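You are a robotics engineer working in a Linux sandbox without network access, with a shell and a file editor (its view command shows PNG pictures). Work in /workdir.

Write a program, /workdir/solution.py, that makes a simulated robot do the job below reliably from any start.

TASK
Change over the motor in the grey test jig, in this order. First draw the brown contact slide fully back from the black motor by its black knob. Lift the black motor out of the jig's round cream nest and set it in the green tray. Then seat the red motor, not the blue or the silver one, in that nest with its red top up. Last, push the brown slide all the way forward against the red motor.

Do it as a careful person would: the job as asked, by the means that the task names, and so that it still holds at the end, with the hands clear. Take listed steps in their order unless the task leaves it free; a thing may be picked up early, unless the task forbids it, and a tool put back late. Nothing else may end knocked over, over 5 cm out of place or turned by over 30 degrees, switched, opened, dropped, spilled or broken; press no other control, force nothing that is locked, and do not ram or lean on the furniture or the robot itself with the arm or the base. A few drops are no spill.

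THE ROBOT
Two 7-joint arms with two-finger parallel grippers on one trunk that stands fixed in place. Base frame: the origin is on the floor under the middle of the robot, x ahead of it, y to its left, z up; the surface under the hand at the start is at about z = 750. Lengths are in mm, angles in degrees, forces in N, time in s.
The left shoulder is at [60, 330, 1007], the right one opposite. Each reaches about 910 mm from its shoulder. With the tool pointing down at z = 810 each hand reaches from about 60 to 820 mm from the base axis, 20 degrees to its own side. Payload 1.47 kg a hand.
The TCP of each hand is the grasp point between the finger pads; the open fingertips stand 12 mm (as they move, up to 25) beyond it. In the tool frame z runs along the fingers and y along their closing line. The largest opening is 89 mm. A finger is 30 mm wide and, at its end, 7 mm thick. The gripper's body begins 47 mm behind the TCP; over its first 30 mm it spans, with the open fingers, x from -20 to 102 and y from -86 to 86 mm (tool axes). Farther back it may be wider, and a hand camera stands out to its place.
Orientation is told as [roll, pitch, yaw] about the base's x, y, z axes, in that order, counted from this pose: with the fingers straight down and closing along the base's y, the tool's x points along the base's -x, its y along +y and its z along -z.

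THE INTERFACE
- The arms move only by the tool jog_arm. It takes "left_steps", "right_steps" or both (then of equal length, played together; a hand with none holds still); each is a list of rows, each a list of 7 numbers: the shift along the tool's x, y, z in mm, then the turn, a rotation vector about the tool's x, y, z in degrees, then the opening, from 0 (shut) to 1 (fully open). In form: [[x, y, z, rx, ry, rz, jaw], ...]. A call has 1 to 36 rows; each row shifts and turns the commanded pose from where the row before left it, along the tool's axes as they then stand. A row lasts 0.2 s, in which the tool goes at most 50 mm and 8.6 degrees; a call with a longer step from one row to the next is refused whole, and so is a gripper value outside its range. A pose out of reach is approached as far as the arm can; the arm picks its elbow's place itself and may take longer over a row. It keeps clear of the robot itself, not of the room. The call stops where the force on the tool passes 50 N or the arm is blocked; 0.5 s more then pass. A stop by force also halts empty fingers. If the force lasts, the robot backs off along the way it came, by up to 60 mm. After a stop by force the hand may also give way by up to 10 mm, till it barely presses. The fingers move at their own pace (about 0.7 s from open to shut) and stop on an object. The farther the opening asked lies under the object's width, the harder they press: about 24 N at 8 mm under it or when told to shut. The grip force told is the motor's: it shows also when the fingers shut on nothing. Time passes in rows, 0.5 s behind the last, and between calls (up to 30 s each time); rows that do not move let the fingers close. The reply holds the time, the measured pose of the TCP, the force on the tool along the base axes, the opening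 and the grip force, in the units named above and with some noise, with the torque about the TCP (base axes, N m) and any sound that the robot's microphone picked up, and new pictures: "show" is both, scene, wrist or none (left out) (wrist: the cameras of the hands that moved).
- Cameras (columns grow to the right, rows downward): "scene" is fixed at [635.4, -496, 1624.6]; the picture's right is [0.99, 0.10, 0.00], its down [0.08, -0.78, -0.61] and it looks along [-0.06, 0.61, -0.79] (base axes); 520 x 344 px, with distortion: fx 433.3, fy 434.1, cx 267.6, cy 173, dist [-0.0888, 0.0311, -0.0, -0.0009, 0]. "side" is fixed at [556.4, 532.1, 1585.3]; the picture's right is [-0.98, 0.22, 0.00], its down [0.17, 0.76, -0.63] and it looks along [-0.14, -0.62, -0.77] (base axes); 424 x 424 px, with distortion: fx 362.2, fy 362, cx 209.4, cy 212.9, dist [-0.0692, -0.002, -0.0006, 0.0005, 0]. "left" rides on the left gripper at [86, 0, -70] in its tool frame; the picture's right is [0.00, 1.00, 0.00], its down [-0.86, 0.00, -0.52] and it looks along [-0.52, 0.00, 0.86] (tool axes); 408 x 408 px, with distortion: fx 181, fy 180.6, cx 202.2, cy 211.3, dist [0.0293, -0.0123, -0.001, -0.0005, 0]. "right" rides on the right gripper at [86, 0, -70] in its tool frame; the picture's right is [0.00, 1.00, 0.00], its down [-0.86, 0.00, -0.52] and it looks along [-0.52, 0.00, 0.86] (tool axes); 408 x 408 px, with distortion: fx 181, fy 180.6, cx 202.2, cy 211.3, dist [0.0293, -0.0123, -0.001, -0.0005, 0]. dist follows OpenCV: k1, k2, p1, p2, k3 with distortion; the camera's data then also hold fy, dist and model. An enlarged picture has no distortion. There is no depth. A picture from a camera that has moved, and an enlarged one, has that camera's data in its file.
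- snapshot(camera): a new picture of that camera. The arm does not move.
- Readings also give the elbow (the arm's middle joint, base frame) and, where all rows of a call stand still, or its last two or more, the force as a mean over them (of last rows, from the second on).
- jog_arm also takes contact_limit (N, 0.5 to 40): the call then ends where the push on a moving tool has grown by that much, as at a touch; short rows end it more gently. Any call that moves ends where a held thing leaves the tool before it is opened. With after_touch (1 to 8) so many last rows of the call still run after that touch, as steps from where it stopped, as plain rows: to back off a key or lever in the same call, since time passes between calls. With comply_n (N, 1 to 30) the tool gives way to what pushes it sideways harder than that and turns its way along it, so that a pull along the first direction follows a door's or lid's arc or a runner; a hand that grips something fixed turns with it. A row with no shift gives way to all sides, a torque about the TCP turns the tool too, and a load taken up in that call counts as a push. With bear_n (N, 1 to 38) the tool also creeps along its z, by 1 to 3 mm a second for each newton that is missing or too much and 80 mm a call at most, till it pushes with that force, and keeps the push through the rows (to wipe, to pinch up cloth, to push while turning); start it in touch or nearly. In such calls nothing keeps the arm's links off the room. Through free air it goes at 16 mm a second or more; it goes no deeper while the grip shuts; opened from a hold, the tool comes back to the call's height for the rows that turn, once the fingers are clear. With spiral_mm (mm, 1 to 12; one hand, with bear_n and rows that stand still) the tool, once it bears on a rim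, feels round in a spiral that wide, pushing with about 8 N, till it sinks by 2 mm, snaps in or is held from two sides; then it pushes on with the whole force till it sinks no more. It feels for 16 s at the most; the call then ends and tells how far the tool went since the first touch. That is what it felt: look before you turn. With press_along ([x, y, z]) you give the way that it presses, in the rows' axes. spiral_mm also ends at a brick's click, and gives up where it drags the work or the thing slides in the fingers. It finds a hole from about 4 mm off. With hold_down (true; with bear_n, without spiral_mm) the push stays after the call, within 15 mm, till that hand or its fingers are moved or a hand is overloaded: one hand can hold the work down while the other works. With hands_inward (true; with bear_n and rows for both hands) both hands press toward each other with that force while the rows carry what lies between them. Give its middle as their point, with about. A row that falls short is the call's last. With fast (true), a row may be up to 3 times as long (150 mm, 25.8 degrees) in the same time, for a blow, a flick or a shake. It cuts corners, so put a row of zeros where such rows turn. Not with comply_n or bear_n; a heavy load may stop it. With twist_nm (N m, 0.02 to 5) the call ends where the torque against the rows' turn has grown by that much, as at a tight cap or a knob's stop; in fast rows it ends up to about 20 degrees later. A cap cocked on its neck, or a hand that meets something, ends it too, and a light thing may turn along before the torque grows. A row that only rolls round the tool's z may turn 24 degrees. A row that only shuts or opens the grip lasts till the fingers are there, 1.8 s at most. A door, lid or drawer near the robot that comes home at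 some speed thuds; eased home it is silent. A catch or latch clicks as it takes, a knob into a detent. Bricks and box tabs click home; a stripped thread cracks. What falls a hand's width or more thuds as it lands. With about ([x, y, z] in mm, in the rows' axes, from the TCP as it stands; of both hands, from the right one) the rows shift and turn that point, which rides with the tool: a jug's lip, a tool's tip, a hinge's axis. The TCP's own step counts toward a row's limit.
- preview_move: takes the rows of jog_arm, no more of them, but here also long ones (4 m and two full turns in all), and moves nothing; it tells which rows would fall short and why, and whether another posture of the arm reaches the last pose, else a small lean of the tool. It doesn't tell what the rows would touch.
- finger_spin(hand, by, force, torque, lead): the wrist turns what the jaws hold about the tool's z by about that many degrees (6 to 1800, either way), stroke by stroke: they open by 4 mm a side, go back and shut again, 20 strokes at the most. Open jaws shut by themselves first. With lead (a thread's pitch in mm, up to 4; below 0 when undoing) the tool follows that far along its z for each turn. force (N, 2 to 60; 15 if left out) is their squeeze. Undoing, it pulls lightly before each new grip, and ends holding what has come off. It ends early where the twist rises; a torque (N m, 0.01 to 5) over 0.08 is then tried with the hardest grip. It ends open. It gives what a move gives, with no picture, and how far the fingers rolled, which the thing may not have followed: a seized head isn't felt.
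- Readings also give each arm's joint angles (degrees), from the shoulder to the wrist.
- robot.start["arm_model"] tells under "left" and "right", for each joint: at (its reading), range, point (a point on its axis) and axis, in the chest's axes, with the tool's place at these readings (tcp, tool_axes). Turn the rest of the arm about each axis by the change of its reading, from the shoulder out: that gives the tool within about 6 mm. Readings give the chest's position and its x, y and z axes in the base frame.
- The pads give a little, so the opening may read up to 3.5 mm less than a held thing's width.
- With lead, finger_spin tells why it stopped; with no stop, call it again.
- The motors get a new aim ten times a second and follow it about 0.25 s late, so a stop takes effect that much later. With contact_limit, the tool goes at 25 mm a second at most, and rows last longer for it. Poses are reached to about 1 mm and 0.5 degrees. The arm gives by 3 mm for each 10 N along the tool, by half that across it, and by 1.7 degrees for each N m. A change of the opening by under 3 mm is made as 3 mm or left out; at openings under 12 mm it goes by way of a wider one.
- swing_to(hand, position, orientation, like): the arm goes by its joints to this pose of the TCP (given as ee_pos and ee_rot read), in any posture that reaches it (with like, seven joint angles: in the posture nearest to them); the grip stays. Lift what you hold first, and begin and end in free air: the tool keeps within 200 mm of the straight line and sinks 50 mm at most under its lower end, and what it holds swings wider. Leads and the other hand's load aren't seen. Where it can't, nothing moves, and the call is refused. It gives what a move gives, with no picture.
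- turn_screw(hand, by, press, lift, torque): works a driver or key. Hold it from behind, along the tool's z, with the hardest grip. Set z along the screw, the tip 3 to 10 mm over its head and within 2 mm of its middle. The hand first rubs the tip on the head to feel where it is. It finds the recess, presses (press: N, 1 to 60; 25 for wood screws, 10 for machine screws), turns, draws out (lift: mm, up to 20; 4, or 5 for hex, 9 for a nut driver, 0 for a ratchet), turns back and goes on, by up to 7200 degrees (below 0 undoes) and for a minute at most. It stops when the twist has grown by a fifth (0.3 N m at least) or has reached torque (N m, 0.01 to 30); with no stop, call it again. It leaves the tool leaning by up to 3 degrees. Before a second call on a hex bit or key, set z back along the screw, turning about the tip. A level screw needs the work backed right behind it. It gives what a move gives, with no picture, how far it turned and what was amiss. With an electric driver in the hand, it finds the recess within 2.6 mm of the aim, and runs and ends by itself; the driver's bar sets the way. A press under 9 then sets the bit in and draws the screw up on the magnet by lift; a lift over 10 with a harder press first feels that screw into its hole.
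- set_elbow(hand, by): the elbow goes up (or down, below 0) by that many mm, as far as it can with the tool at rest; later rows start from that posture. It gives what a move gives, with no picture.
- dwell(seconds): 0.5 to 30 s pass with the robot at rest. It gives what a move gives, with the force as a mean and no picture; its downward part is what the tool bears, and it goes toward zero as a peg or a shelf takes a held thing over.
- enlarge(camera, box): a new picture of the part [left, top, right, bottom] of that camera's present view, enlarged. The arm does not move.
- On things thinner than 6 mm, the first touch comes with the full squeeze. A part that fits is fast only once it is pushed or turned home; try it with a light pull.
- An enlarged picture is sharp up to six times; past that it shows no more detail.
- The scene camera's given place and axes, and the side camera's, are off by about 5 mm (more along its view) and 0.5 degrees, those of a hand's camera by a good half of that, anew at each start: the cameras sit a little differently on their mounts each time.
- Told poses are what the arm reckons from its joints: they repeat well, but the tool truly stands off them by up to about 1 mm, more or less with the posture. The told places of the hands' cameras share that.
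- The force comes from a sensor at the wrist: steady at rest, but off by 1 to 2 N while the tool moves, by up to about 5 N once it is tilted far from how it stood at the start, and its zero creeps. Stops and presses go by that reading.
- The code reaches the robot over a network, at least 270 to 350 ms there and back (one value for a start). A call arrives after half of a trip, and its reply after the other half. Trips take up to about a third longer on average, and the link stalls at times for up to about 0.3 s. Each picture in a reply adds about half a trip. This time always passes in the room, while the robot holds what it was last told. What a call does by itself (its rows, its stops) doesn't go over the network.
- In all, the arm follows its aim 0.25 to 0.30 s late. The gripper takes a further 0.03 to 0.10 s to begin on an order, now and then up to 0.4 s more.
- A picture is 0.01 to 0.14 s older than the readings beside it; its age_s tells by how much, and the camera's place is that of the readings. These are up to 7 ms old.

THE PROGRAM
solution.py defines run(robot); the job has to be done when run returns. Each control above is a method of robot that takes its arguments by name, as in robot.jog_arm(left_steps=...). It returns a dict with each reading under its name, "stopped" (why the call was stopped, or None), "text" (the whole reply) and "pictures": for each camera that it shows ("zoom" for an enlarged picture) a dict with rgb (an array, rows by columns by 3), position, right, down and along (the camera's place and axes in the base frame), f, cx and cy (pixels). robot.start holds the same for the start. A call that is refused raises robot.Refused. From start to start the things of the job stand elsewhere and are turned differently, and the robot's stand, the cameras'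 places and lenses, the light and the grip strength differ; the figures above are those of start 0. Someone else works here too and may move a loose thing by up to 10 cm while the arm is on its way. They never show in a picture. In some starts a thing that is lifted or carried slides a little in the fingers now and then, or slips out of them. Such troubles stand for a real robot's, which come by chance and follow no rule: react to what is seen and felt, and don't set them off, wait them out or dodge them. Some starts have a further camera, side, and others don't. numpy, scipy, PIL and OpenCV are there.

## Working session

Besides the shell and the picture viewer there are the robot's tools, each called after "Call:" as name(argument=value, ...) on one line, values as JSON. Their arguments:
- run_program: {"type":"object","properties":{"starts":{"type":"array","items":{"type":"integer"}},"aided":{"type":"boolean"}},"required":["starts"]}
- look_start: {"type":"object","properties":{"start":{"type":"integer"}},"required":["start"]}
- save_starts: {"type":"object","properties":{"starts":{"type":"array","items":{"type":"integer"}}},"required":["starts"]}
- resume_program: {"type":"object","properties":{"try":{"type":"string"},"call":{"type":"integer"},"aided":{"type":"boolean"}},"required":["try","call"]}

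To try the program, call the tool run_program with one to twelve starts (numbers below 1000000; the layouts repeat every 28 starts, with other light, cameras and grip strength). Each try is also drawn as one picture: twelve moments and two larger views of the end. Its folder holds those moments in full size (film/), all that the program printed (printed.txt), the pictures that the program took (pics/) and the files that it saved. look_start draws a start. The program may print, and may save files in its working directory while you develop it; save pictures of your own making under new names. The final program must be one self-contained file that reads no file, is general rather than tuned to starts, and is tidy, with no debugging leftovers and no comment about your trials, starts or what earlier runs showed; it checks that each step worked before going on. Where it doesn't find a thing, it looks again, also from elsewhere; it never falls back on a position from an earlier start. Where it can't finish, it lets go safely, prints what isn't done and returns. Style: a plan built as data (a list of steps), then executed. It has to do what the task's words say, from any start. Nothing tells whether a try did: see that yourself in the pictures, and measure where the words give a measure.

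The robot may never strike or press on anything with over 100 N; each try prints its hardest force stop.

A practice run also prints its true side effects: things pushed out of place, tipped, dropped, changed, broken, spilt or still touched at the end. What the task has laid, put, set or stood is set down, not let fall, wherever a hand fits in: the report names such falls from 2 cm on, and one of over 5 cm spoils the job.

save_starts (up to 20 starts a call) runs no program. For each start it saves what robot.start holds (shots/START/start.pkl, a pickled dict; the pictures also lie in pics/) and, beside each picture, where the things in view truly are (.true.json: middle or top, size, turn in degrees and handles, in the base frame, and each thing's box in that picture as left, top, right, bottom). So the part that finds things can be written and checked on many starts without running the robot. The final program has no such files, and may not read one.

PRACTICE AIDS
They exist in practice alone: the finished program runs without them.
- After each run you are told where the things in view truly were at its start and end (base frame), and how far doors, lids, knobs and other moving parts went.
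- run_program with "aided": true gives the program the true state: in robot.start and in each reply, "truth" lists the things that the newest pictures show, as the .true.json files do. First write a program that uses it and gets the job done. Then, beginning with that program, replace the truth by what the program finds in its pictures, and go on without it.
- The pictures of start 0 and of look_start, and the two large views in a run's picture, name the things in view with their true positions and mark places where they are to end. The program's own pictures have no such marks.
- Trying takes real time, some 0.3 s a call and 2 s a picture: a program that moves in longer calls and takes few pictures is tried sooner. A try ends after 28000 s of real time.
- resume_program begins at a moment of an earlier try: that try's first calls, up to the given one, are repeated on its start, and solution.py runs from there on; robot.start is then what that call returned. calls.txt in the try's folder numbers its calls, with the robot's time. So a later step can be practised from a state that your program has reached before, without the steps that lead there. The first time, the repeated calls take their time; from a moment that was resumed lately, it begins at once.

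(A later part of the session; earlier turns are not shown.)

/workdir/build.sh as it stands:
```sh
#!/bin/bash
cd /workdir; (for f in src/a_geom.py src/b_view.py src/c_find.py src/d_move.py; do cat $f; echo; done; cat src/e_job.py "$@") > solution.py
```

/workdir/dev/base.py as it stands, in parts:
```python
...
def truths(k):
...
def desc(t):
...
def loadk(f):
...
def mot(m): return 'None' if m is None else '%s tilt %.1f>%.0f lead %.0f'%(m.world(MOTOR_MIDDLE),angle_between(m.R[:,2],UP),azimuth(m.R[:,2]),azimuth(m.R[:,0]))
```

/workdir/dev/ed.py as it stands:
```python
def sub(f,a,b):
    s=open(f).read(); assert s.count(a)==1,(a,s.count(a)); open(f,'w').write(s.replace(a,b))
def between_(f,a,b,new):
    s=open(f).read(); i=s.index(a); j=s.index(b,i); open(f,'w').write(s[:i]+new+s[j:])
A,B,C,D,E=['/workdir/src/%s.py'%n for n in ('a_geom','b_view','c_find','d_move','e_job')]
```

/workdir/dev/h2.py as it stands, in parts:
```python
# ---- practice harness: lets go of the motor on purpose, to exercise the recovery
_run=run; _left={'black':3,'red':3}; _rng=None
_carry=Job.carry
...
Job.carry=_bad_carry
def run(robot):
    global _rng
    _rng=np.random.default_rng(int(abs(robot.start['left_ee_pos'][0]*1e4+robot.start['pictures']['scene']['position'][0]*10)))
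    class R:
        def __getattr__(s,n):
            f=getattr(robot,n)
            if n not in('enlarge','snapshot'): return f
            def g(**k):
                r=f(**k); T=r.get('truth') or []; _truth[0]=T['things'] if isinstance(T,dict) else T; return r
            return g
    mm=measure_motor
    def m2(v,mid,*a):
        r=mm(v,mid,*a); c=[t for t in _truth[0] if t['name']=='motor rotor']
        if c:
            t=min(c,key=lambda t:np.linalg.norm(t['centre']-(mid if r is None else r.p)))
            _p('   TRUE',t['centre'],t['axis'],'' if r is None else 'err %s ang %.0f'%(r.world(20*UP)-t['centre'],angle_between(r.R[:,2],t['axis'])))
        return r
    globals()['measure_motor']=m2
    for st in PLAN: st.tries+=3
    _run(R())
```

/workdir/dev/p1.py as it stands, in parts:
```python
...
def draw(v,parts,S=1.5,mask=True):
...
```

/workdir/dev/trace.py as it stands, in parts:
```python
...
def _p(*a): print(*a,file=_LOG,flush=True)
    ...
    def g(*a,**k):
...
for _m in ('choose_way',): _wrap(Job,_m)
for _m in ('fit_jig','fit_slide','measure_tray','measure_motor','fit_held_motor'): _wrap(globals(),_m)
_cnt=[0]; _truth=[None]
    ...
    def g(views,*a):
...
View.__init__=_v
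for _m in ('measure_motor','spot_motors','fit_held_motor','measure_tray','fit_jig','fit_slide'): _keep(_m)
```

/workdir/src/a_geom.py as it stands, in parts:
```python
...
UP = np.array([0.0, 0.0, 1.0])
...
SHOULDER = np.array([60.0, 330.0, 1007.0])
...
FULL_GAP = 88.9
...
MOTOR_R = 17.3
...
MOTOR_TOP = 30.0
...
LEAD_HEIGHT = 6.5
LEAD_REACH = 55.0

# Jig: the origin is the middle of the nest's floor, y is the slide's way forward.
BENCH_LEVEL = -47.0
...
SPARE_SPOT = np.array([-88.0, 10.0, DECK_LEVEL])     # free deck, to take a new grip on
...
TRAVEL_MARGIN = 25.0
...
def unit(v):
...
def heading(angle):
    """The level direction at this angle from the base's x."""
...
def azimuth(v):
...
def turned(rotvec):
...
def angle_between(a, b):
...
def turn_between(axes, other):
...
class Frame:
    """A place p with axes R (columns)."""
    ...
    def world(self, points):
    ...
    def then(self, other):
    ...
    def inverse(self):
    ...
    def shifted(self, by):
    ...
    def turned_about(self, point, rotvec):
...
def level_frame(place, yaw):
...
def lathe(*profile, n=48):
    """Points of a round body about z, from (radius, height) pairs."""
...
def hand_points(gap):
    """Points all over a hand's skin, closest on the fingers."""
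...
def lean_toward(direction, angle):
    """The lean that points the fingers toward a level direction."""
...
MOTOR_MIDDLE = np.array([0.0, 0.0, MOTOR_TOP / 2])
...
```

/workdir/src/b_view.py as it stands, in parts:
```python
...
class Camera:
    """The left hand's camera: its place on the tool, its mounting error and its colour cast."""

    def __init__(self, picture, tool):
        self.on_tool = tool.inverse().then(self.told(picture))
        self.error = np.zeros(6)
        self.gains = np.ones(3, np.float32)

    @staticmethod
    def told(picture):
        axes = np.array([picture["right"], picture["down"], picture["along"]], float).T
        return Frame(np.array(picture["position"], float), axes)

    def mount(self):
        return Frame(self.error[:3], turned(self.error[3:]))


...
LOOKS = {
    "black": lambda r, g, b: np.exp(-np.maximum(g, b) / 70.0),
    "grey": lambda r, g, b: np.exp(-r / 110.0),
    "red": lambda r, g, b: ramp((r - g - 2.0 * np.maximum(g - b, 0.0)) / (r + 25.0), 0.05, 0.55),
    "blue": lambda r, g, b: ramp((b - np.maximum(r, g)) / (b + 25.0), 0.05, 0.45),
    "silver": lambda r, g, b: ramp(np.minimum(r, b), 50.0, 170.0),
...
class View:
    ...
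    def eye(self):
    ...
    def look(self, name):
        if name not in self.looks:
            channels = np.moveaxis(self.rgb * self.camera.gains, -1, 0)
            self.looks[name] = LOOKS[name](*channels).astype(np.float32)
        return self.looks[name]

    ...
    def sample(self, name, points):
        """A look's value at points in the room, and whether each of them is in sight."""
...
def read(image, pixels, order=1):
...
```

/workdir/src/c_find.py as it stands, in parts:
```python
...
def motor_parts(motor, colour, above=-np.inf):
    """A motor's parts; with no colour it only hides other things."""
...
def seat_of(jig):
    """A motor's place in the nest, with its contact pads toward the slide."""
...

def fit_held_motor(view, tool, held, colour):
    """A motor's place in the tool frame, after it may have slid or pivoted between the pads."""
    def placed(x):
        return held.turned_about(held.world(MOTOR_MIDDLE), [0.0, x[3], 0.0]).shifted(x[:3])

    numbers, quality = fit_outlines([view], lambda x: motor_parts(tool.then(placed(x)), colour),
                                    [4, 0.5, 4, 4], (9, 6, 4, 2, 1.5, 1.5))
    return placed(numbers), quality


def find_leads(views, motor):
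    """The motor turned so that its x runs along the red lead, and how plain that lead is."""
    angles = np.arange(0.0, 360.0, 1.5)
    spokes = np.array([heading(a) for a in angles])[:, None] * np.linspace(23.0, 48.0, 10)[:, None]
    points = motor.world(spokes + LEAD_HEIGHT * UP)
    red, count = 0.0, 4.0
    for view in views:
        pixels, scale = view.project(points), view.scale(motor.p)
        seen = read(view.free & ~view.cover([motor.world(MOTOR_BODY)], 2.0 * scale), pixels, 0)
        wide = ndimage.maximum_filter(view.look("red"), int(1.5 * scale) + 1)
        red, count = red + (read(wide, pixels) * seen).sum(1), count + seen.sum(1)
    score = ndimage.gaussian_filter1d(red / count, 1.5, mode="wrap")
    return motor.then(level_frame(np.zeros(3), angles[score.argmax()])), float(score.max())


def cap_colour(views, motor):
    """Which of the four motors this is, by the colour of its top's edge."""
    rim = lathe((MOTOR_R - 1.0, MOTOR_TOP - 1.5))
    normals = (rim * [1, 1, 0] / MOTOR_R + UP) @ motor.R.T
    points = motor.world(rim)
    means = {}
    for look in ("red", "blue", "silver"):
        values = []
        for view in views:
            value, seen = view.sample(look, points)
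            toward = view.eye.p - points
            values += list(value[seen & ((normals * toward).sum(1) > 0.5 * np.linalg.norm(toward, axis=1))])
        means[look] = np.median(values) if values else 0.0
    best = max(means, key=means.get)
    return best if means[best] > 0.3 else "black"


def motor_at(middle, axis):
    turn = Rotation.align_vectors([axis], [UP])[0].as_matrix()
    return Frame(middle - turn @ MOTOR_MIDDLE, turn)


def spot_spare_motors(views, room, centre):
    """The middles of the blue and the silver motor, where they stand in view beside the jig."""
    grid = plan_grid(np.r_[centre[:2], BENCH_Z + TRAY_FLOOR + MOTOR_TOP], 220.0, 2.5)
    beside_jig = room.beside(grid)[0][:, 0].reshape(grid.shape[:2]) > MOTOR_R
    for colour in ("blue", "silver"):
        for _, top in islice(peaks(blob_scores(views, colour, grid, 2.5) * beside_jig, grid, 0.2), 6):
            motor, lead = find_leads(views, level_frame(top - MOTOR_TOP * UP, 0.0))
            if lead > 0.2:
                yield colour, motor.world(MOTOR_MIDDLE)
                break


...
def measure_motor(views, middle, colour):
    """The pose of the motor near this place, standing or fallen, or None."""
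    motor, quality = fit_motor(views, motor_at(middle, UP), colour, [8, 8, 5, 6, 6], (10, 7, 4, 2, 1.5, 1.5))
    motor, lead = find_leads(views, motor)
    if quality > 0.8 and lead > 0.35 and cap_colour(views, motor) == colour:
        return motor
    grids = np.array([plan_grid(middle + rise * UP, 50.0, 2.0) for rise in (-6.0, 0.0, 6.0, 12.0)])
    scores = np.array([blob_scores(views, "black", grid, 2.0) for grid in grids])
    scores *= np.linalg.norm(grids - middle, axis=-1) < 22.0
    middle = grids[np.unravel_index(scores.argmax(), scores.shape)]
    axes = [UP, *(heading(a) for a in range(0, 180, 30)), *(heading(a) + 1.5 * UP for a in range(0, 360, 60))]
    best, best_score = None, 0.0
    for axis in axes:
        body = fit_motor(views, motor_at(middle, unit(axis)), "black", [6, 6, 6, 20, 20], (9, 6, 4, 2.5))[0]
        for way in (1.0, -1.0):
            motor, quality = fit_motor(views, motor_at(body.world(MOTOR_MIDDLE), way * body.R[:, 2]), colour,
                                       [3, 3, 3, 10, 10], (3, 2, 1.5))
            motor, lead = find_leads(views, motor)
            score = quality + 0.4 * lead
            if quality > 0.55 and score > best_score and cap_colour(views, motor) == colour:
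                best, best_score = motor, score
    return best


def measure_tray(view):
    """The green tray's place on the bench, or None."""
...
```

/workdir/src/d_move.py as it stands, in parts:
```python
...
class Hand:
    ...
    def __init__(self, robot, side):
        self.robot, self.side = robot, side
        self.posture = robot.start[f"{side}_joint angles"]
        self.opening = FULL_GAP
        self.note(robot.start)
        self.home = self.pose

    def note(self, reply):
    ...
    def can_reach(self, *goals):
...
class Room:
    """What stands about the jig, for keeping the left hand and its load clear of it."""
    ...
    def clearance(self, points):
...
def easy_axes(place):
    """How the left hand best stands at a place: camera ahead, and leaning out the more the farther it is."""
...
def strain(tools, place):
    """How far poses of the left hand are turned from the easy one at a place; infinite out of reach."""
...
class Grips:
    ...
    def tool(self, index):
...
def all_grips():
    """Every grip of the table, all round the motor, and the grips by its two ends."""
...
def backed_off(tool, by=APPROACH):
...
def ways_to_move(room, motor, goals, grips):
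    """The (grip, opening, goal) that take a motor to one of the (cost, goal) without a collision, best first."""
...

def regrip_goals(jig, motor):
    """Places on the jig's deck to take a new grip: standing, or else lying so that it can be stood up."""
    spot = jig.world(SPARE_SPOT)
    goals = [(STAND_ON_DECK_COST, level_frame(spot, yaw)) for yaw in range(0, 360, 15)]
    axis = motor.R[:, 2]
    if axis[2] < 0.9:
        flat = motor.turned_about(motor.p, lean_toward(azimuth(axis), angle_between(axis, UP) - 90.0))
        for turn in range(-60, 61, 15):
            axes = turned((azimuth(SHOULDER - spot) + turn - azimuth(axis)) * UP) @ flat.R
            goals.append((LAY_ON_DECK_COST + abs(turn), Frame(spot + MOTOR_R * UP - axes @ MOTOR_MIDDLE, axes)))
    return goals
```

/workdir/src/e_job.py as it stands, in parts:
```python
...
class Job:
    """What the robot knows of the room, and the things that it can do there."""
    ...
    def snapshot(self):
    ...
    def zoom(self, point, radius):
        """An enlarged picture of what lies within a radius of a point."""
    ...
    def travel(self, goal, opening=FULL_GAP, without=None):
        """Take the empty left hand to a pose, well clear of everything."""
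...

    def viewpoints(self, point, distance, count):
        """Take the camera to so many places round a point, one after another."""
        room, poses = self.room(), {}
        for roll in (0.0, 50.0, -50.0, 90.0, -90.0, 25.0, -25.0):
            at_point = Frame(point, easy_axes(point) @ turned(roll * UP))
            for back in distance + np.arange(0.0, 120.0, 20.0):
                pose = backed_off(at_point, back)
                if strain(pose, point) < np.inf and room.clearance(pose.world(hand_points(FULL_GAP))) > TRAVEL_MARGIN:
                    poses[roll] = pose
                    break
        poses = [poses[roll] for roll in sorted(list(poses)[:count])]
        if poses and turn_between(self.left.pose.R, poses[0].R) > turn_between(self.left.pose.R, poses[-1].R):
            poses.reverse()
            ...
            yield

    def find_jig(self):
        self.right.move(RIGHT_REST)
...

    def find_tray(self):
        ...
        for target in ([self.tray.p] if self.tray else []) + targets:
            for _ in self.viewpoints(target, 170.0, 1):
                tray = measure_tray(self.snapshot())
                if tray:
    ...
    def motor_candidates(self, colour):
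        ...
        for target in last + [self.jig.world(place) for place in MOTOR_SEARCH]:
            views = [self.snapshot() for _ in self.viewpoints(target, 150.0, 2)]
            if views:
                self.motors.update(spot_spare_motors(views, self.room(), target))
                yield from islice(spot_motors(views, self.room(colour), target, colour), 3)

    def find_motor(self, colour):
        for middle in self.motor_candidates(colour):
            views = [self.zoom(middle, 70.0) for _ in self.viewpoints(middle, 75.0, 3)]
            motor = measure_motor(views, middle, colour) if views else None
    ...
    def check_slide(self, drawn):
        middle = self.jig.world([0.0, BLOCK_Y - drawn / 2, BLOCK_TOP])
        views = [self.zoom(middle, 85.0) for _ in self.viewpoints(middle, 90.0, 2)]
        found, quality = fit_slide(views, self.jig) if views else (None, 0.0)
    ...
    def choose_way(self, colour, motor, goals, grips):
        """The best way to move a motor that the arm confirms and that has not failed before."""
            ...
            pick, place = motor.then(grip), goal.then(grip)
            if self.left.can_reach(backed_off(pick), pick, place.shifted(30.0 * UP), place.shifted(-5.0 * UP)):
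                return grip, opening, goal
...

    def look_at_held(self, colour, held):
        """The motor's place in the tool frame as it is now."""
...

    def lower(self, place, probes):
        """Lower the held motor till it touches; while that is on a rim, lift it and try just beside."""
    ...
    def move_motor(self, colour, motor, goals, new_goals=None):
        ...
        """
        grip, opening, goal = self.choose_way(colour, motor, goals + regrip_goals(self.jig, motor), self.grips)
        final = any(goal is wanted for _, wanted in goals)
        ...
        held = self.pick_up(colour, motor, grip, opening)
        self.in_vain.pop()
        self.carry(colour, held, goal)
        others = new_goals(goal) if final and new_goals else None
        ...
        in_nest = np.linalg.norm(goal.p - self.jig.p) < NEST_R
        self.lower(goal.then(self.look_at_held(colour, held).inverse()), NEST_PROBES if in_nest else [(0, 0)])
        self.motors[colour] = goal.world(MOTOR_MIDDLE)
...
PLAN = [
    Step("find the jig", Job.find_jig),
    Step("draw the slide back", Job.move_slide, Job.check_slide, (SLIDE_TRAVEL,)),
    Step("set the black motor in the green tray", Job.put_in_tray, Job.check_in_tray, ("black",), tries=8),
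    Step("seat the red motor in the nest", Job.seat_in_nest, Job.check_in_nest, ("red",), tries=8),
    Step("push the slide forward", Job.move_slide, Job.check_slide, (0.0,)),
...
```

```bash
cd /workdir && sed -n 135,146p runs/010_start201/trace.txt | cut -c1-250; cat > dev/p8.py <<'E'
exec(open('/workdir/dev/base.py').read())
ims=[]
for a in sys.argv[1:]:
    d,k=a.split(':'); V,(tool,held,col),T=loadk(glob.glob(f'runs/*{d}/{k}_*')[-1]); h,q=fit_held_motor(V[0],tool,held,col); print(a,held.p,h.p,turn_between(h.R,held.R),q,[t['centre'] for t in T or [] if t['name']=='motor rotor'],tool.then(held).world(20*UP),tool.then(h).world(20*UP))
    ims.append(draw(V[0],motor_parts(tool.then(h),col)+motor_parts(tool.then(held),None),1.2))
cv2.imwrite('dev/m.png',np.hstack(ims))
E
python dev/p8.py 201:k22 201:k25 201:k28
```

```text
fit_held_motor (.. <[513.3 -42.7 858.9] z>83/140.0 x>-98> <[17.1  0.  38.3] z>180/140.0 x>84> red) -> (<[11.8 -0.  47.1] z>180/142.5 x>84> 0.67) 
feel (.. <[512.5 -51.2 830.1] z>83/140.0 x>-97> 4.00) -> 12.35 at <[512.6 -51.6 842.4] z>82/140.2 x>-97> gap 34.4 F [0.5, -0.1, 0.2] t 372.1
grip (.. 49.60) -> None at <[512.6 -51.5 842.4] z>82/140.2 x>-97> gap 49.6 F [0.1, -0.2, 0.1] t 373.4
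k23 measure_motor
measure_motor (.. [515.3 -30.2 811.4] red) -> <[514.  -42.1 801.2] z>90/1.7 x>179> 
   TRUE [514.0, -41.0, 822.0] [0.0, 0.0, 1.0] err [ 0.  -0.5 -0.8] ang 2
can_reach (.. <[514.  -39.6 886.2] z>-90/178.3 x>-39> <[514.  -41.1 836.2] z>-90/178.3 x>-39> <[515.3 -30.2 861.4] z>0/180.0 x>-37> <[515.3 -30.2 826.4] z>0/180.0 x>-37>) -> True at <[499.6 -16.9 883.5] z>-37/164.0 x>12> gap 88.8 F [0.4, -0.2, -0.1] 
choose_way (.. red <[514.  -42.1 801.2] z>90/1.7 x>179> .. ..) -> (<[ 0.  0. 35.] z>0/180.0 x>142> 49.60 <[515.3 -30.2 796.4] z>0/0.0 x>-180>) 
> pick_up (.. red <[514.  -42.1 801.2] z>90/1.7 x>179> <[ 0.  0. 35.] z>0/180.0 x>142> 49.60)
feel (.. <[514.  -41.1 836.2] z>-90/178.3 x>-39> 6.00) -> 0.41 at <[514.1 -41.  836.6] z>-92/178.0 x>-39> gap 50.0 F [0.1, -0.1, 0.1] t 399.3
grip (.. 20.00) -> None at <[514.1 -41.  836.9] z>-92/178.0 x>-39> gap 35.2 F [0.7, 0.4, -0.1] t 400.8
pick_up  -> <[-0.1  0.  35.7] z>0/180.0 x>142> 
201:k22 [17.1  0.  38.3] [11.8 -0.  47.1] 2.4850225594329096 0.6666666666666666 [[515.0, -32.0, 839.0], [474.0, 130.0, 774.0], [472.0, 193.0, 774.0], [808.0, 83.0, 774.0]] [514.7 -31.3 838.6] [515.9 -22.5 835.2]
201:k25 [ 0.3  0.  35.8] [ 0.   0.1 34.9] 3.6901682709348504 0.9166666666666666 [[515.0, -31.0, 832.0], [474.0, 130.0, 774.0], [472.0, 193.0, 774.0], [808.0, 83.0, 774.0]] [514.8 -31.5 831.4] [515.6 -32.2 832.2]
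201:k28 [ 0.1  0.  35.9] [-2.3  0.  34.9] 7.966306364597235 0.9148936170212766 [[515.0, -30.0, 832.0], [474.0, 130.0, 774.0], [472.0, 193.0, 774.0], [808.0, 83.0, 774.0]] [515.2 -30.7 831.8] [515.5 -31.  832.6]
```

View /workdir/dev/m.png

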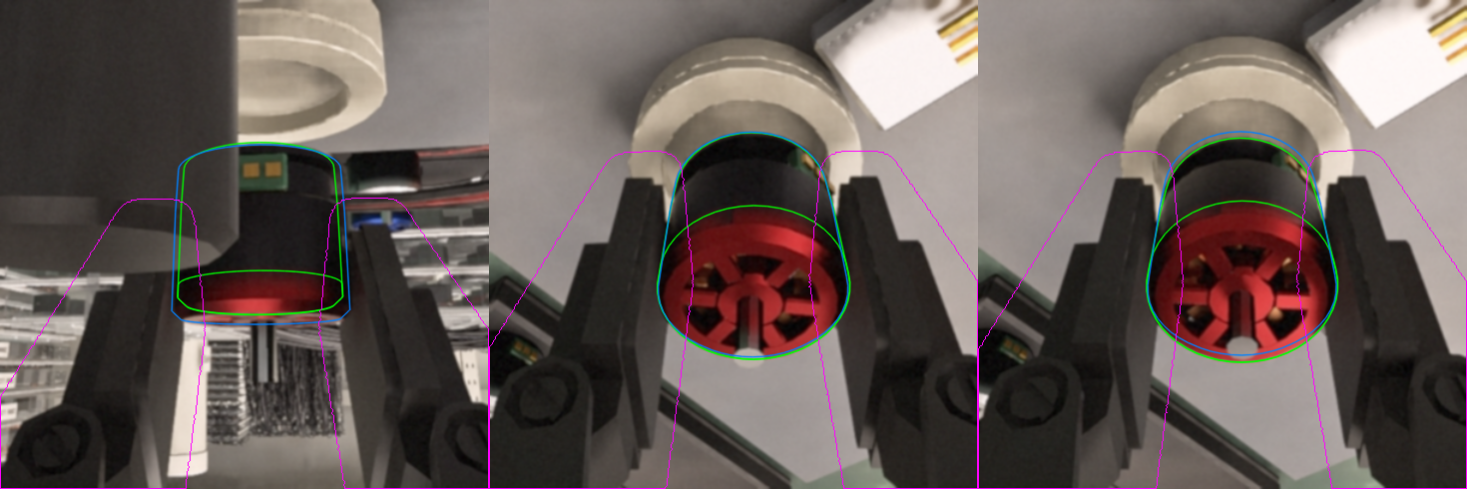

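```bash
cd /workdir && cat > dev/p9.py <<'E'
exec(open('/workdir/dev/base.py').read())
for f in sorted(glob.glob('runs/010*/k*held*')):
    V,(tool,held,col),T=loadk(f); h,q=fit_held_motor(V[0],tool,held,col)
    c=[t for t in T if t['name']=='motor rotor']; a=tool.then(held); b=tool.then(h)
    if not c: print(f,'none'); continue
    t=min(c,key=lambda t:np.linalg.norm(t['centre']-a.p))
    print(f[14:21],col,'dead',a.world(20*UP)-t['centre'],'%.0f'%angle_between(a.R[:,2],t['axis']),'fit',b.world(20*UP)-t['centre'],'%.0f q%.2f'%(angle_between(b.R[:,2],t['axis']),q))
E
python dev/p9.py; grep -h -B4 "STOP" runs/010_start20[03]/trace.txt | cut -c1-300
```

```text
200/k15 black dead [-0.7  0.3 -0.9] 4 fit [-1.1  0.6 -0.4] 4 q0.82
200/k21 black dead [ 0.7 -1.8  0. ] 3 fit [ 1.1 -1.4  0. ] 3 q0.90
200/k32 red dead [-0.7  0.4  2.2] 0 fit [-0.3 -0.9 -1.3] 0 q0.75
200/k34 red dead [-1.9  0.2 -0.6] 12 fit [-0.9 -0.4 -1.4] 8 q0.70
200/k36 red dead [-0.8 -1.2 -0.2] 3 fit [-0.9 -0.9 -1. ] 1 q0.68
200/k39 red dead [-0.1 -1.  -0.7] 2 fit [-0.9 -0.2 -1.4] 1 q0.69
200/k41 red dead [-0.7 -0.7 -1.2] 2 fit [-1.1  0.1 -1.6] 0 q0.67
200/k43 red dead [-0.6 -1.3 -0.7] 1 fit [-1.1 -0.6 -1.1] 1 q0.67
200/k46 red dead [-0.6 -1.2 -0.8] 2 fit [-1.  -0.7 -1.1] 1 q0.67
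200/k48 red dead [-0.4 -1.  -0.5] 2 fit [-1.1  0.  -1.3] 1 q0.69
200/k50 red dead [-0.1 -0.7 -0.7] 2 fit [-0.6 -0.1 -0.5] 1 q0.68
200/k53 red dead [-1.3 -0.6 -0.6] 12 fit [-0.8 -0.5 -1.5] 8 q0.69
200/k55 red dead [-1.9 -1.1 -0.4] 4 fit [-5.7 -2.1 -2.6] 3 q0.88
200/k58 red dead [-1.  -0.7 -0.8] 3 fit [-0.  -1.8 -1.7] 2 q1.00
201/k09 black dead [-1.4  1.5 -0.4] 2 fit [-0.5  0.7 -0.7] 1 q1.00
201/k13 black dead [ 0.2 -0.   0.1] 1 fit [0.7 0.5 0.1] 0 q0.93
201/k22 red dead [-0.3  0.7 -0.4] 1 fit [ 0.9  9.5 -3.8] 1 q0.67
201/k25 red dead [-0.2 -0.5 -0.6] 2 fit [ 0.6 -1.2  0.2] 5 q0.92
201/k28 red dead [ 0.2 -0.7 -0.2] 6 fit [ 0.5 -1.   0.6] 2 q0.91
201/k31 red dead [ 1.1 -1.1  0. ] 5 fit [ 1.1 -1.3  0.9] 3 q0.96
201/k34 red dead [ 0.3 -0.5  0.1] 5 fit [ 0.3 -0.8  0.9] 2 q0.98
202/k08 black dead [-0.2  0.2  0.8] 0 fit [ 0.1 -0.2  1.3] 0 q0.94
202/k14 red dead [-0.7 -1.  -0.6] 2 fit [-0.7 -0.9  2.3] 11 q0.80
202/k20 red dead [-0.1  0.1 -0.5] 2 fit [1.4 0.  0. ] 4 q0.91
203/k09 black dead [ 0.2  1.3 -1.3] 2 fit [ 0.9  0.7 -0.1] 1 q1.00
feel (.. <[514.2  -9.8 816. ] z>-38/124.5 x>-31> 6.00) -> 1.40 at <[514.2 -10.3 814.7] z>-39/124.6 x>-32> gap 49.6 F [1.3, 0.4, 0.6] t 276.8
grip (.. 20.00) -> None at <[514.2 -10.1 814.9] z>-39/124.6 x>-32> gap 34.8 F [1.1, 0.8, 0.6] t 278.2
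pick_up  -> <[ 8.8 -0.  35.2] z>180/145.0 x>-96> 
> carry (.. black <[ 8.8 -0.  35.2] z>180/145.0 x>-96> <[862.9 114.1 754. ] z>0/0.0 x>-69>)
STOP left stopped in row 18 (left hand): the held thing left the tool; the commanded pose is now the measured one <[696.   56.  833.8] z>-17/140.3 x>-106> [35.2, 37.2, -11.9, 108.2, 4.5, -3.9, -82.1]
--
grip (.. 20.00) -> None at <[484.8 132.1 788. ] z>34/178.4 x>-35> gap 35.2 F [0.5, 0.2, 0.4] t 375.6
pick_up  -> <[-0.1  0.  34.5] z>0/180.0 x>150> 
can_reach (.. <[612.1  17.5 858.2] z>-109/120.3 x>-134>) -> True at <[484.8 132.1 788. ] z>34/178.4 x>-35> gap 35.2 F [0.5, 0.2, 0.4] t 375.6
> carry (.. red <[-0.1  0.  34.5] z>0/180.0 x>150> <[602.6 -10.7 840.7] z>71/59.7 x>102>)
STOP left stopped in row 9 (left hand): the held thing left the tool; the commanded pose is now the measured one <[532.   90.5 822.7] z>-106/159.0 x>-64> [37.8, 23.3, -19.2, 114.2, 39.0, 49.3, -73.6]
--
feel (.. <[462.6  41.3 815.3] z>-35/124.1 x>-36> 6.00) -> 0.80 at <[462.4  40.8 815.9] z>-35/124.3 x>-37> gap 50.2 F [-0.1, -0.5, 0.3] t 177.7
grip (.. 20.00) -> None at <[462.4  41.1 815.9] z>-35/124.0 x>-37> gap 34.6 F [0.3, -0.4, 0.1] t 178.9
pick_up  -> <[ 7.3  0.  36.3] z>180/145.0 x>96> 
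> carry (.. black <[ 7.3  0.  36.3] z>180/145.0 x>96> <[838.9 176.5 754. ] z>0/0.0 x>120>)
STOP left stopped in row 7 (left hand): the held thing left the tool; the commanded pose is now the measured one <[524.   62.8 863.6] z>-29/131.3 x>-64> [51.5, 16.5, -23.4, 148.0, -7.5, -32.3, -13.6]
```

```bash
cd /workdir && cp -r src dev/src_v1 && python - <<'E'
exec(open('dev/ed.py').read())
sub(B,'its place on the tool, its mounting error and its colour cast.','its place on the tool and its mounting error.')
sub(B,'        self.gains = np.ones(3, np.float32)\n','')
sub(B,'''            channels = np.moveaxis(self.rgb * self.camera.gains, -1, 0)
            self.looks[name] = LOOKS[name](*channels).astype(np.float32)''','''            self.looks[name] = LOOKS[name](*np.moveaxis(self.rgb, -1, 0)).astype(np.float32)''')
between_(C,'def fit_held_motor','def find_leads','')
between_(C,'def cap_colour','def motor_at','''def cap_colour(views, motor):
    """Which of the four motors this is, by the colour of its edge at either end."""
    shares = [(0.3, "black")]
    for look, end in product(SPARE_COLOURS, (1.0, -1.0)):
        rim = lathe((MOTOR_R - 1.0, end * (MOTOR_TOP / 2 - 1.5))) + MOTOR_MIDDLE
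        points, normals = motor.world(rim), (rim * [1, 1, 0] / MOTOR_R + end * UP) @ motor.R.T
        values = []
        for view in views:
            value, seen = view.sample(look, points)
            toward = view.eye.p - points
            values += list(value[seen & ((normals * toward).sum(1) > 0.5 * np.linalg.norm(toward, axis=1))])
        if len(values) > 12:
            shares.append((np.median(values), look))
    return max(shares)[1]


''')
sub(A,'LEAD_REACH = 55.0\n','LEAD_REACH = 55.0\nSPARE_COLOURS = ("red", "blue", "silver")\n')
sub(C,'''def spot_spare_motors(views, room, centre):
    """The middles of the blue and the silver motor, where they stand in view beside the jig."""''','''def spot_spare_motors(views, room, centre):
    """The colours and middles of the spare motors that stand in view beside the jig."""''')
sub(C,'for colour in ("blue", "silver"):','for colour in SPARE_COLOURS:')
sub(C,'if quality > 0.55 and score > best_score and cap_colour(views, motor) == colour:','if quality > 0.55 and score > best_score and motor.R[2, 2] > -0.9 and cap_colour(views, motor) == colour:')
sub(D,'''        self.posture = robot.start[f"{side}_joint angles"]\n''','')
sub(D,'        self.home = self.pose\n','')
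between_(E,'    def viewpoints','    def find_jig','''    def viewpoint(self, point, distance, roll):
        """A clear pose that aims the fingers at a point, from about this distance and at about this roll."""
        room = self.room()
        for back, turn in product((0.0, 25.0, 50.0, 100.0), (0.0, -30.0, 30.0, -60.0, 60.0)):
            pose = backed_off(Frame(point, easy_axes(point) @ turned((roll + turn) * UP)), distance + back)
            if strain(pose, point) < 110.0 and room.clearance(pose.world(hand_points(FULL_GAP))) > TRAVEL_MARGIN:
                return pose
        return None

    def look_round(self, point, distance, rolls, radius=None):
        """Pictures of a point from several sides; enlarged to a radius about it, if one is given."""
        poses = list(filter(None, (self.viewpoint(point, distance, roll) for roll in rolls)))
        if poses and turn_between(self.left.pose.R, poses[0].R) > turn_between(self.left.pose.R, poses[-1].R):
            poses.reverse()
        views = []
        for pose in poses:
            self.travel(pose)
            views.append(self.zoom(point, radius) if radius else self.snapshot())
        return views

''')
sub(E,'''            for _ in self.viewpoints(target, 170.0, 1):
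                tray = measure_tray(self.snapshot())''','''            for view in self.look_round(target, 170.0, [0.0]):
                tray = measure_tray(view)''')
sub(E,'views = [self.snapshot() for _ in self.viewpoints(target, 150.0, 2)]','views = self.look_round(target, 150.0, [-30.0, 30.0])')
sub(E,'''self.motors.update(spot_spare_motors(views, self.room(), target))
''','''self.motors.update(spot_spare_motors(views, self.room(), target))
''')
sub(E,'views = [self.zoom(middle, 70.0) for _ in self.viewpoints(middle, 75.0, 3)]','views = self.look_round(middle, 75.0, [-90.0, 0.0, 90.0], radius=70.0)')
sub(E,'views = [self.zoom(middle, 85.0) for _ in self.viewpoints(middle, 90.0, 2)]','views = self.look_round(middle, 90.0, [0.0, 60.0], radius=85.0)')
between_(E,'    def look_at_held','    def lower','')
sub(E,'self.lower(goal.then(self.look_at_held(colour, held).inverse()),','self.lower(goal.then(held.inverse()),')
sub(E,'''        self.in_vain.pop()
''','''        if final:
            self.in_vain.pop()
''')
sub(E,'''            if self.left.can_reach(backed_off(pick), pick, place.shifted(30.0 * UP), place.shifted(-5.0 * UP)):''','''            if self.left.can_reach(backed_off(pick), pick, place.shifted(30.0 * UP), place.shifted(-5.0 * UP),
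                                   backed_off(place)):''')
sub('/workdir/dev/trace.py',"'measure_motor','fit_held_motor'): _wrap","'measure_motor'): _wrap")
sub('/workdir/dev/trace.py',"'spot_motors','fit_held_motor',","'spot_motors',")
E
cat > dev/p10.py <<'E'
exec(open('/workdir/dev/base.py').read())
G=all_grips(); rng=np.random.default_rng(0)
for f in sorted(glob.glob('runs/010_start200/k[3-5]*measure_motor*')):
    V,(mid,col),T=loadk(f); m=measure_motor(V,mid,col)
    if m is None: continue
    J=level_frame([615,-30,797.],0); n=[t for t in truths(200%28) if 'nest' in t['name']][0]['top']; J=level_frame(n,0); room=Room(J,36,[])
    ws=list(islice(ways_to_move(room,m,[(0,seat_of(J))]+regrip_goals(J,m),G),1))
    print(f[18:21],mot(m),'leadz %.2f'%m.R[2,0],[(g.p,desc(m.then(g)),mot(go)) for g,o,go in ws])
E
python dev/p10.py
```

```text
k31 [631.6 107.1 767.1] tilt 90.4>80 lead 170 leadz 0.21 [(array([ 5.4, 12.9, 26. ]), '[631.  118.5 780.8] yaw 80 lean 10>-12', '[527.  -20.  802.3] tilt 90.0>143 lead -127')]
k33 [526.9 -19.2 801.1] tilt 78.0>143 lead -125 leadz 0.23 [(array([ 3.6, 13.5, 26. ]), '[520.5 -14.6 817.1] yaw 142 lean 12>137', '[527.  -20.  802.3] tilt 90.0>143 lead -127')]
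k35 [526.7 -18.7 801.3] tilt 86.7>142 lead -127 leadz 0.35 [(array([ 5.4, 12.9, 26. ]), '[518.5 -12.7 815.9] yaw 142 lean 4>113', '[527.  -20.  802.3] tilt 90.0>143 lead -127')]
k37 [528.9 -20.6 801.5] tilt 88.7>144 lead -125 leadz 0.37 [(array([ 5.4, 12.9, 26. ]), '[520.2 -14.5 815.7] yaw 144 lean 1>124', '[527.  -20.  802.3] tilt 90.0>143 lead -127')]
k38 [528.7 -20.5 801.2] tilt 88.2>144 lead -126 leadz 0.33 [(array([ 5.4, 12.9, 26. ]), '[519.7 -15.  815.5] yaw 144 lean 4>82', '[527.  -20.  802.3] tilt 90.0>143 lead -127')]
k40 [527.5 -21.1 801.2] tilt 88.6>143 lead -126 leadz 0.34 [(array([ 5.4, 12.9, 26. ]), '[518.6 -15.2 815.5] yaw 143 lean 3>83', '[527.  -20.  802.3] tilt 90.0>143 lead -127')]
k42 [528.6 -20.6 801.3] tilt 88.6>143 lead -126 leadz 0.37 [(array([ 5.4, 12.9, 26. ]), '[520.  -14.4 815.6] yaw 143 lean 2>121', '[527.  -20.  802.3] tilt 90.0>143 lead -127')]
k44 [528.  -19.7 801. ] tilt 85.6>144 lead -123 leadz 0.57 [(array([ 8.5, 11.1, 26. ]), '[519.5 -14.6 815.8] yaw 144 lean 5>110', '[527.  -20.  802.3] tilt 90.0>143 lead -127')]
k45 [528.3 -20.2 801.3] tilt 88.0>143 lead -126 leadz 0.40 [(array([ 5.4, 12.9, 26. ]), '[520.1 -13.8 815.7] yaw 143 lean 2>167', '[527.  -20.  802.3] tilt 90.0>143 lead -127')]
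k47 [527.9 -21.  801.5] tilt 88.2>143 lead -126 leadz 0.44 [(array([ 7. , 12.1, 26. ]), '[518.8 -15.4 815.8] yaw 143 lean 4>79', '[527.  -20.  802.3] tilt 90.0>143 lead -127')]
k49 [527.4 -20.2 801.1] tilt 88.1>143 lead -126 leadz 0.35 [(array([ 5.4, 12.9, 26. ]), '[518.7 -14.3 815.5] yaw 143 lean 3>97', '[527.  -20.  802.3] tilt 90.0>143 lead -127')]
k51 [528.  -19.7 801.5] tilt 88.3>143 lead -126 leadz 0.38 [(array([ 5.4, 12.9, 26. ]), '[519.6 -13.3 815.8] yaw 143 lean 2>137', '[527.  -20.  802.3] tilt 90.0>143 lead -127')]
k52 [526.8 -18.9 801. ] tilt 78.4>142 lead -127 leadz 0.07 [(array([ 1.8, 13.9, 26. ]), '[520.  -14.7 816.9] yaw 142 lean 12>125', '[527.  -20.  802.3] tilt 90.0>143 lead -127')]
k54 [526.5 -28.3 801. ] tilt 86.0>142 lead -130 leadz -0.50 [(array([-7.1, 12.3, 34. ]), '[512.4 -17.2 816.5] yaw 142 lean 51>-38', '[527. -20. 800.] tilt 0.0>0 lead -105')]
k56 [532.2 -20.5 799.2] tilt 1.5>-160 lead -85 leadz -0.01 [(array([ 0.,  0., 35.]), '[531.7 -20.7 819.2] yaw 192 lean 2>20', '[615. -30. 812.] tilt 0.0>0 lead 180')]
k57 [601.6  80.6 774.9] tilt 43.4>94 lead -8 leadz 0.18 [(array([-1.8, -6.8, 37. ]), '[597.3  91.  795. ] yaw 251 lean 20>-17', '[615. -30. 812.] tilt 0.0>0 lead 180')]
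k59 [616.9 -31.4 811.6] tilt 2.5>-105 lead 174 leadz -0.01 [(array([ 0.,  0., 35.]), '[616.6 -32.2 831.6] yaw 144 lean 3>75', '[615. -30. 812.] tilt 0.0>0 lead 180')]
```

```bash
cd /workdir && python - <<'E'
exec(open('dev/ed.py').read())
between_(A,'SIDE_GRIPS =','END_GRIP_COST','''SIDE_GRIPS = [(0, 35.0, 0.0, 0), (40, 37.0, 7.0, 50), (20, 36.5, 4.0, 60), (55, 31.5, 17.0, 200),
              (35, 34.0, 14.7, 200), (55, 36.0, 17.5, 300), (35, 38.0, 15.2, 300), (90, 26.0, 14.0, 120),
              (70, 31.0, 18.0, 160), (110, 21.0, 18.0, 160), (125, 17.5, 18.5, 200), (145, 15.0, 16.2, 220)]
''')
E
cat > dev/p11.py <<'E'
exec(open('/workdir/dev/base.py').read())
from multiprocessing import Pool
G=all_grips()
def one(i):
    rng=np.random.default_rng(i); n=np.array([rng.choice([515,565,615]),rng.choice([-80,-30,20]),797.]); J=level_frame(n,0)
    room=Room(J,36,[n+[-41,159,-28],n+[-43,222,-28]])
    sp=J.world(SPARE_SPOT); ax=unit(heading(azimuth(SHOULDER-sp)+rng.normal(0,5))+rng.normal(0,.04)*UP); roll=rng.uniform(-120,120)
    x=turned(ax*roll)@unit(UP-ax*ax[2]); R=np.c_[x,np.cross(ax,x),ax]; m=Frame(sp+MOTOR_R*UP+rng.normal(0,[5,5,.8])-R@MOTOR_MIDDLE,R)
    w=next(ways_to_move(room,m,[(0,seat_of(J))]+regrip_goals(J,m),G),None)
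    if w is None: return n,roll,'none'
    k=np.flatnonzero(np.abs(G.tools.p-w[0].p).sum(1)<1e-9)[0]
    return n,roll,('stand' if w[2].R[2,2]>.9 else 'lay'),G.costs[k]
with Pool() as p: R=p.map(one,range(60))
from collections import Counter
print(Counter(r[2:] for r in R)); print([r for r in R if r[2]!='stand'])
E
nproc; OMP_NUM_THREADS=1 python dev/p11.py
```

```text
2
Counter({('stand', np.float64(300.0)): 38, ('stand', np.float64(200.0)): 22})
[]
```

```bash
cd /workdir && python - <<'E'
exec(open('dev/ed.py').read())
sub(D,'''def regrip_goals(jig, motor):''','''def tipped_to(motor, tilt):
    """The motor tipped about its middle, till its axis is at this angle from upright."""
    axis = motor.R[:, 2]
    return motor.turned_about(motor.world(MOTOR_MIDDLE), lean_toward(azimuth(axis), angle_between(axis, UP) - tilt))


def regrip_goals(jig, motor):''')
sub(D,'''        flat = motor.turned_about(motor.p, lean_toward(azimuth(axis), angle_between(axis, UP) - 90.0))
''','')
sub(D,'@ flat.R','@ tipped_to(motor, 90.0).R')
sub(E,'''        grip, opening, goal = self.choose_way(colour, motor, goals + regrip''','''        if angle_between(motor.R[:, 2], UP) < 5.0:
            motor = tipped_to(motor, 0.0)
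        grip, opening, goal = self.choose_way(colour, motor, goals + regrip''')
E
cat > dev/truthlog.py <<'E'

# ---- dev: compare with the truth
_run0=run
def _near(p):
    c=[t for t in (_truth[0] or []) if t['name']=='motor rotor']
    return min(c,key=lambda t:np.linalg.norm(t['centre']-p)) if c else None
def _cmp(tag,r,mid=None):
    t=_near(mid if r is None else r.p)
    if t: _p('   '+tag,t['centre'],t['axis'],'' if r is None else 'err %s ang %.0f'%(r.world(20*UP)-t['centre'],angle_between(r.R[:,2],t['axis'])))
_carry0=Job.carry
def _carry1(s,colour,held,goal):
    _carry0(s,colour,held,goal); s.snapshot(); _cmp('TRUE held',s.left.pose.then(held))
Job.carry=_carry1
_mm=measure_motor
def measure_motor(v,mid,*a):
    r=_mm(v,mid,*a); _cmp('TRUE',r,mid); return r
def run(robot):
    global _rng
    _rng=np.random.default_rng(int(abs(robot.start['left_ee_pos'][0]*1e4+robot.start['pictures']['scene']['position'][0]*10)))
    class R:
        def __getattr__(s,n):
            f=getattr(robot,n)
            if n not in('enlarge','snapshot'): return f
            def g(**k):
                r=f(**k); T=r.get('truth') or []; _truth[0]=T['things'] if isinstance(T,dict) else T; return r
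            return g
    _run0(R())
E
cat > dev/h3.py <<'E'

# ---- practice harness: first sets the red motor on the nest's rim on purpose
_lower=Job.lower; _bad=[1]
def _bad_lower(s,place,probes):
    if len(probes)>1 and _bad[0]:
        _bad[0]-=1; d=heading(_rng.uniform(0,360))*_rng.uniform(4,7); probes=[(d[0],d[1])]; _p('PRACTICE rim',d)
    _lower(s,place,probes)
Job.lower=_bad_lower
E
python - <<'E'
s=open('/workdir/dev/h2.py').read()
s=s[:s.index('def run(robot)')].replace('_run=run; ','')+'for st in PLAN: st.tries+=3\n'
open('/workdir/dev/h2.py','w').write(s)
E
./build.sh dev/trace.py dev/truthlog.py dev/h3.py; python -c "import solution"
```

```text
(no output)
```

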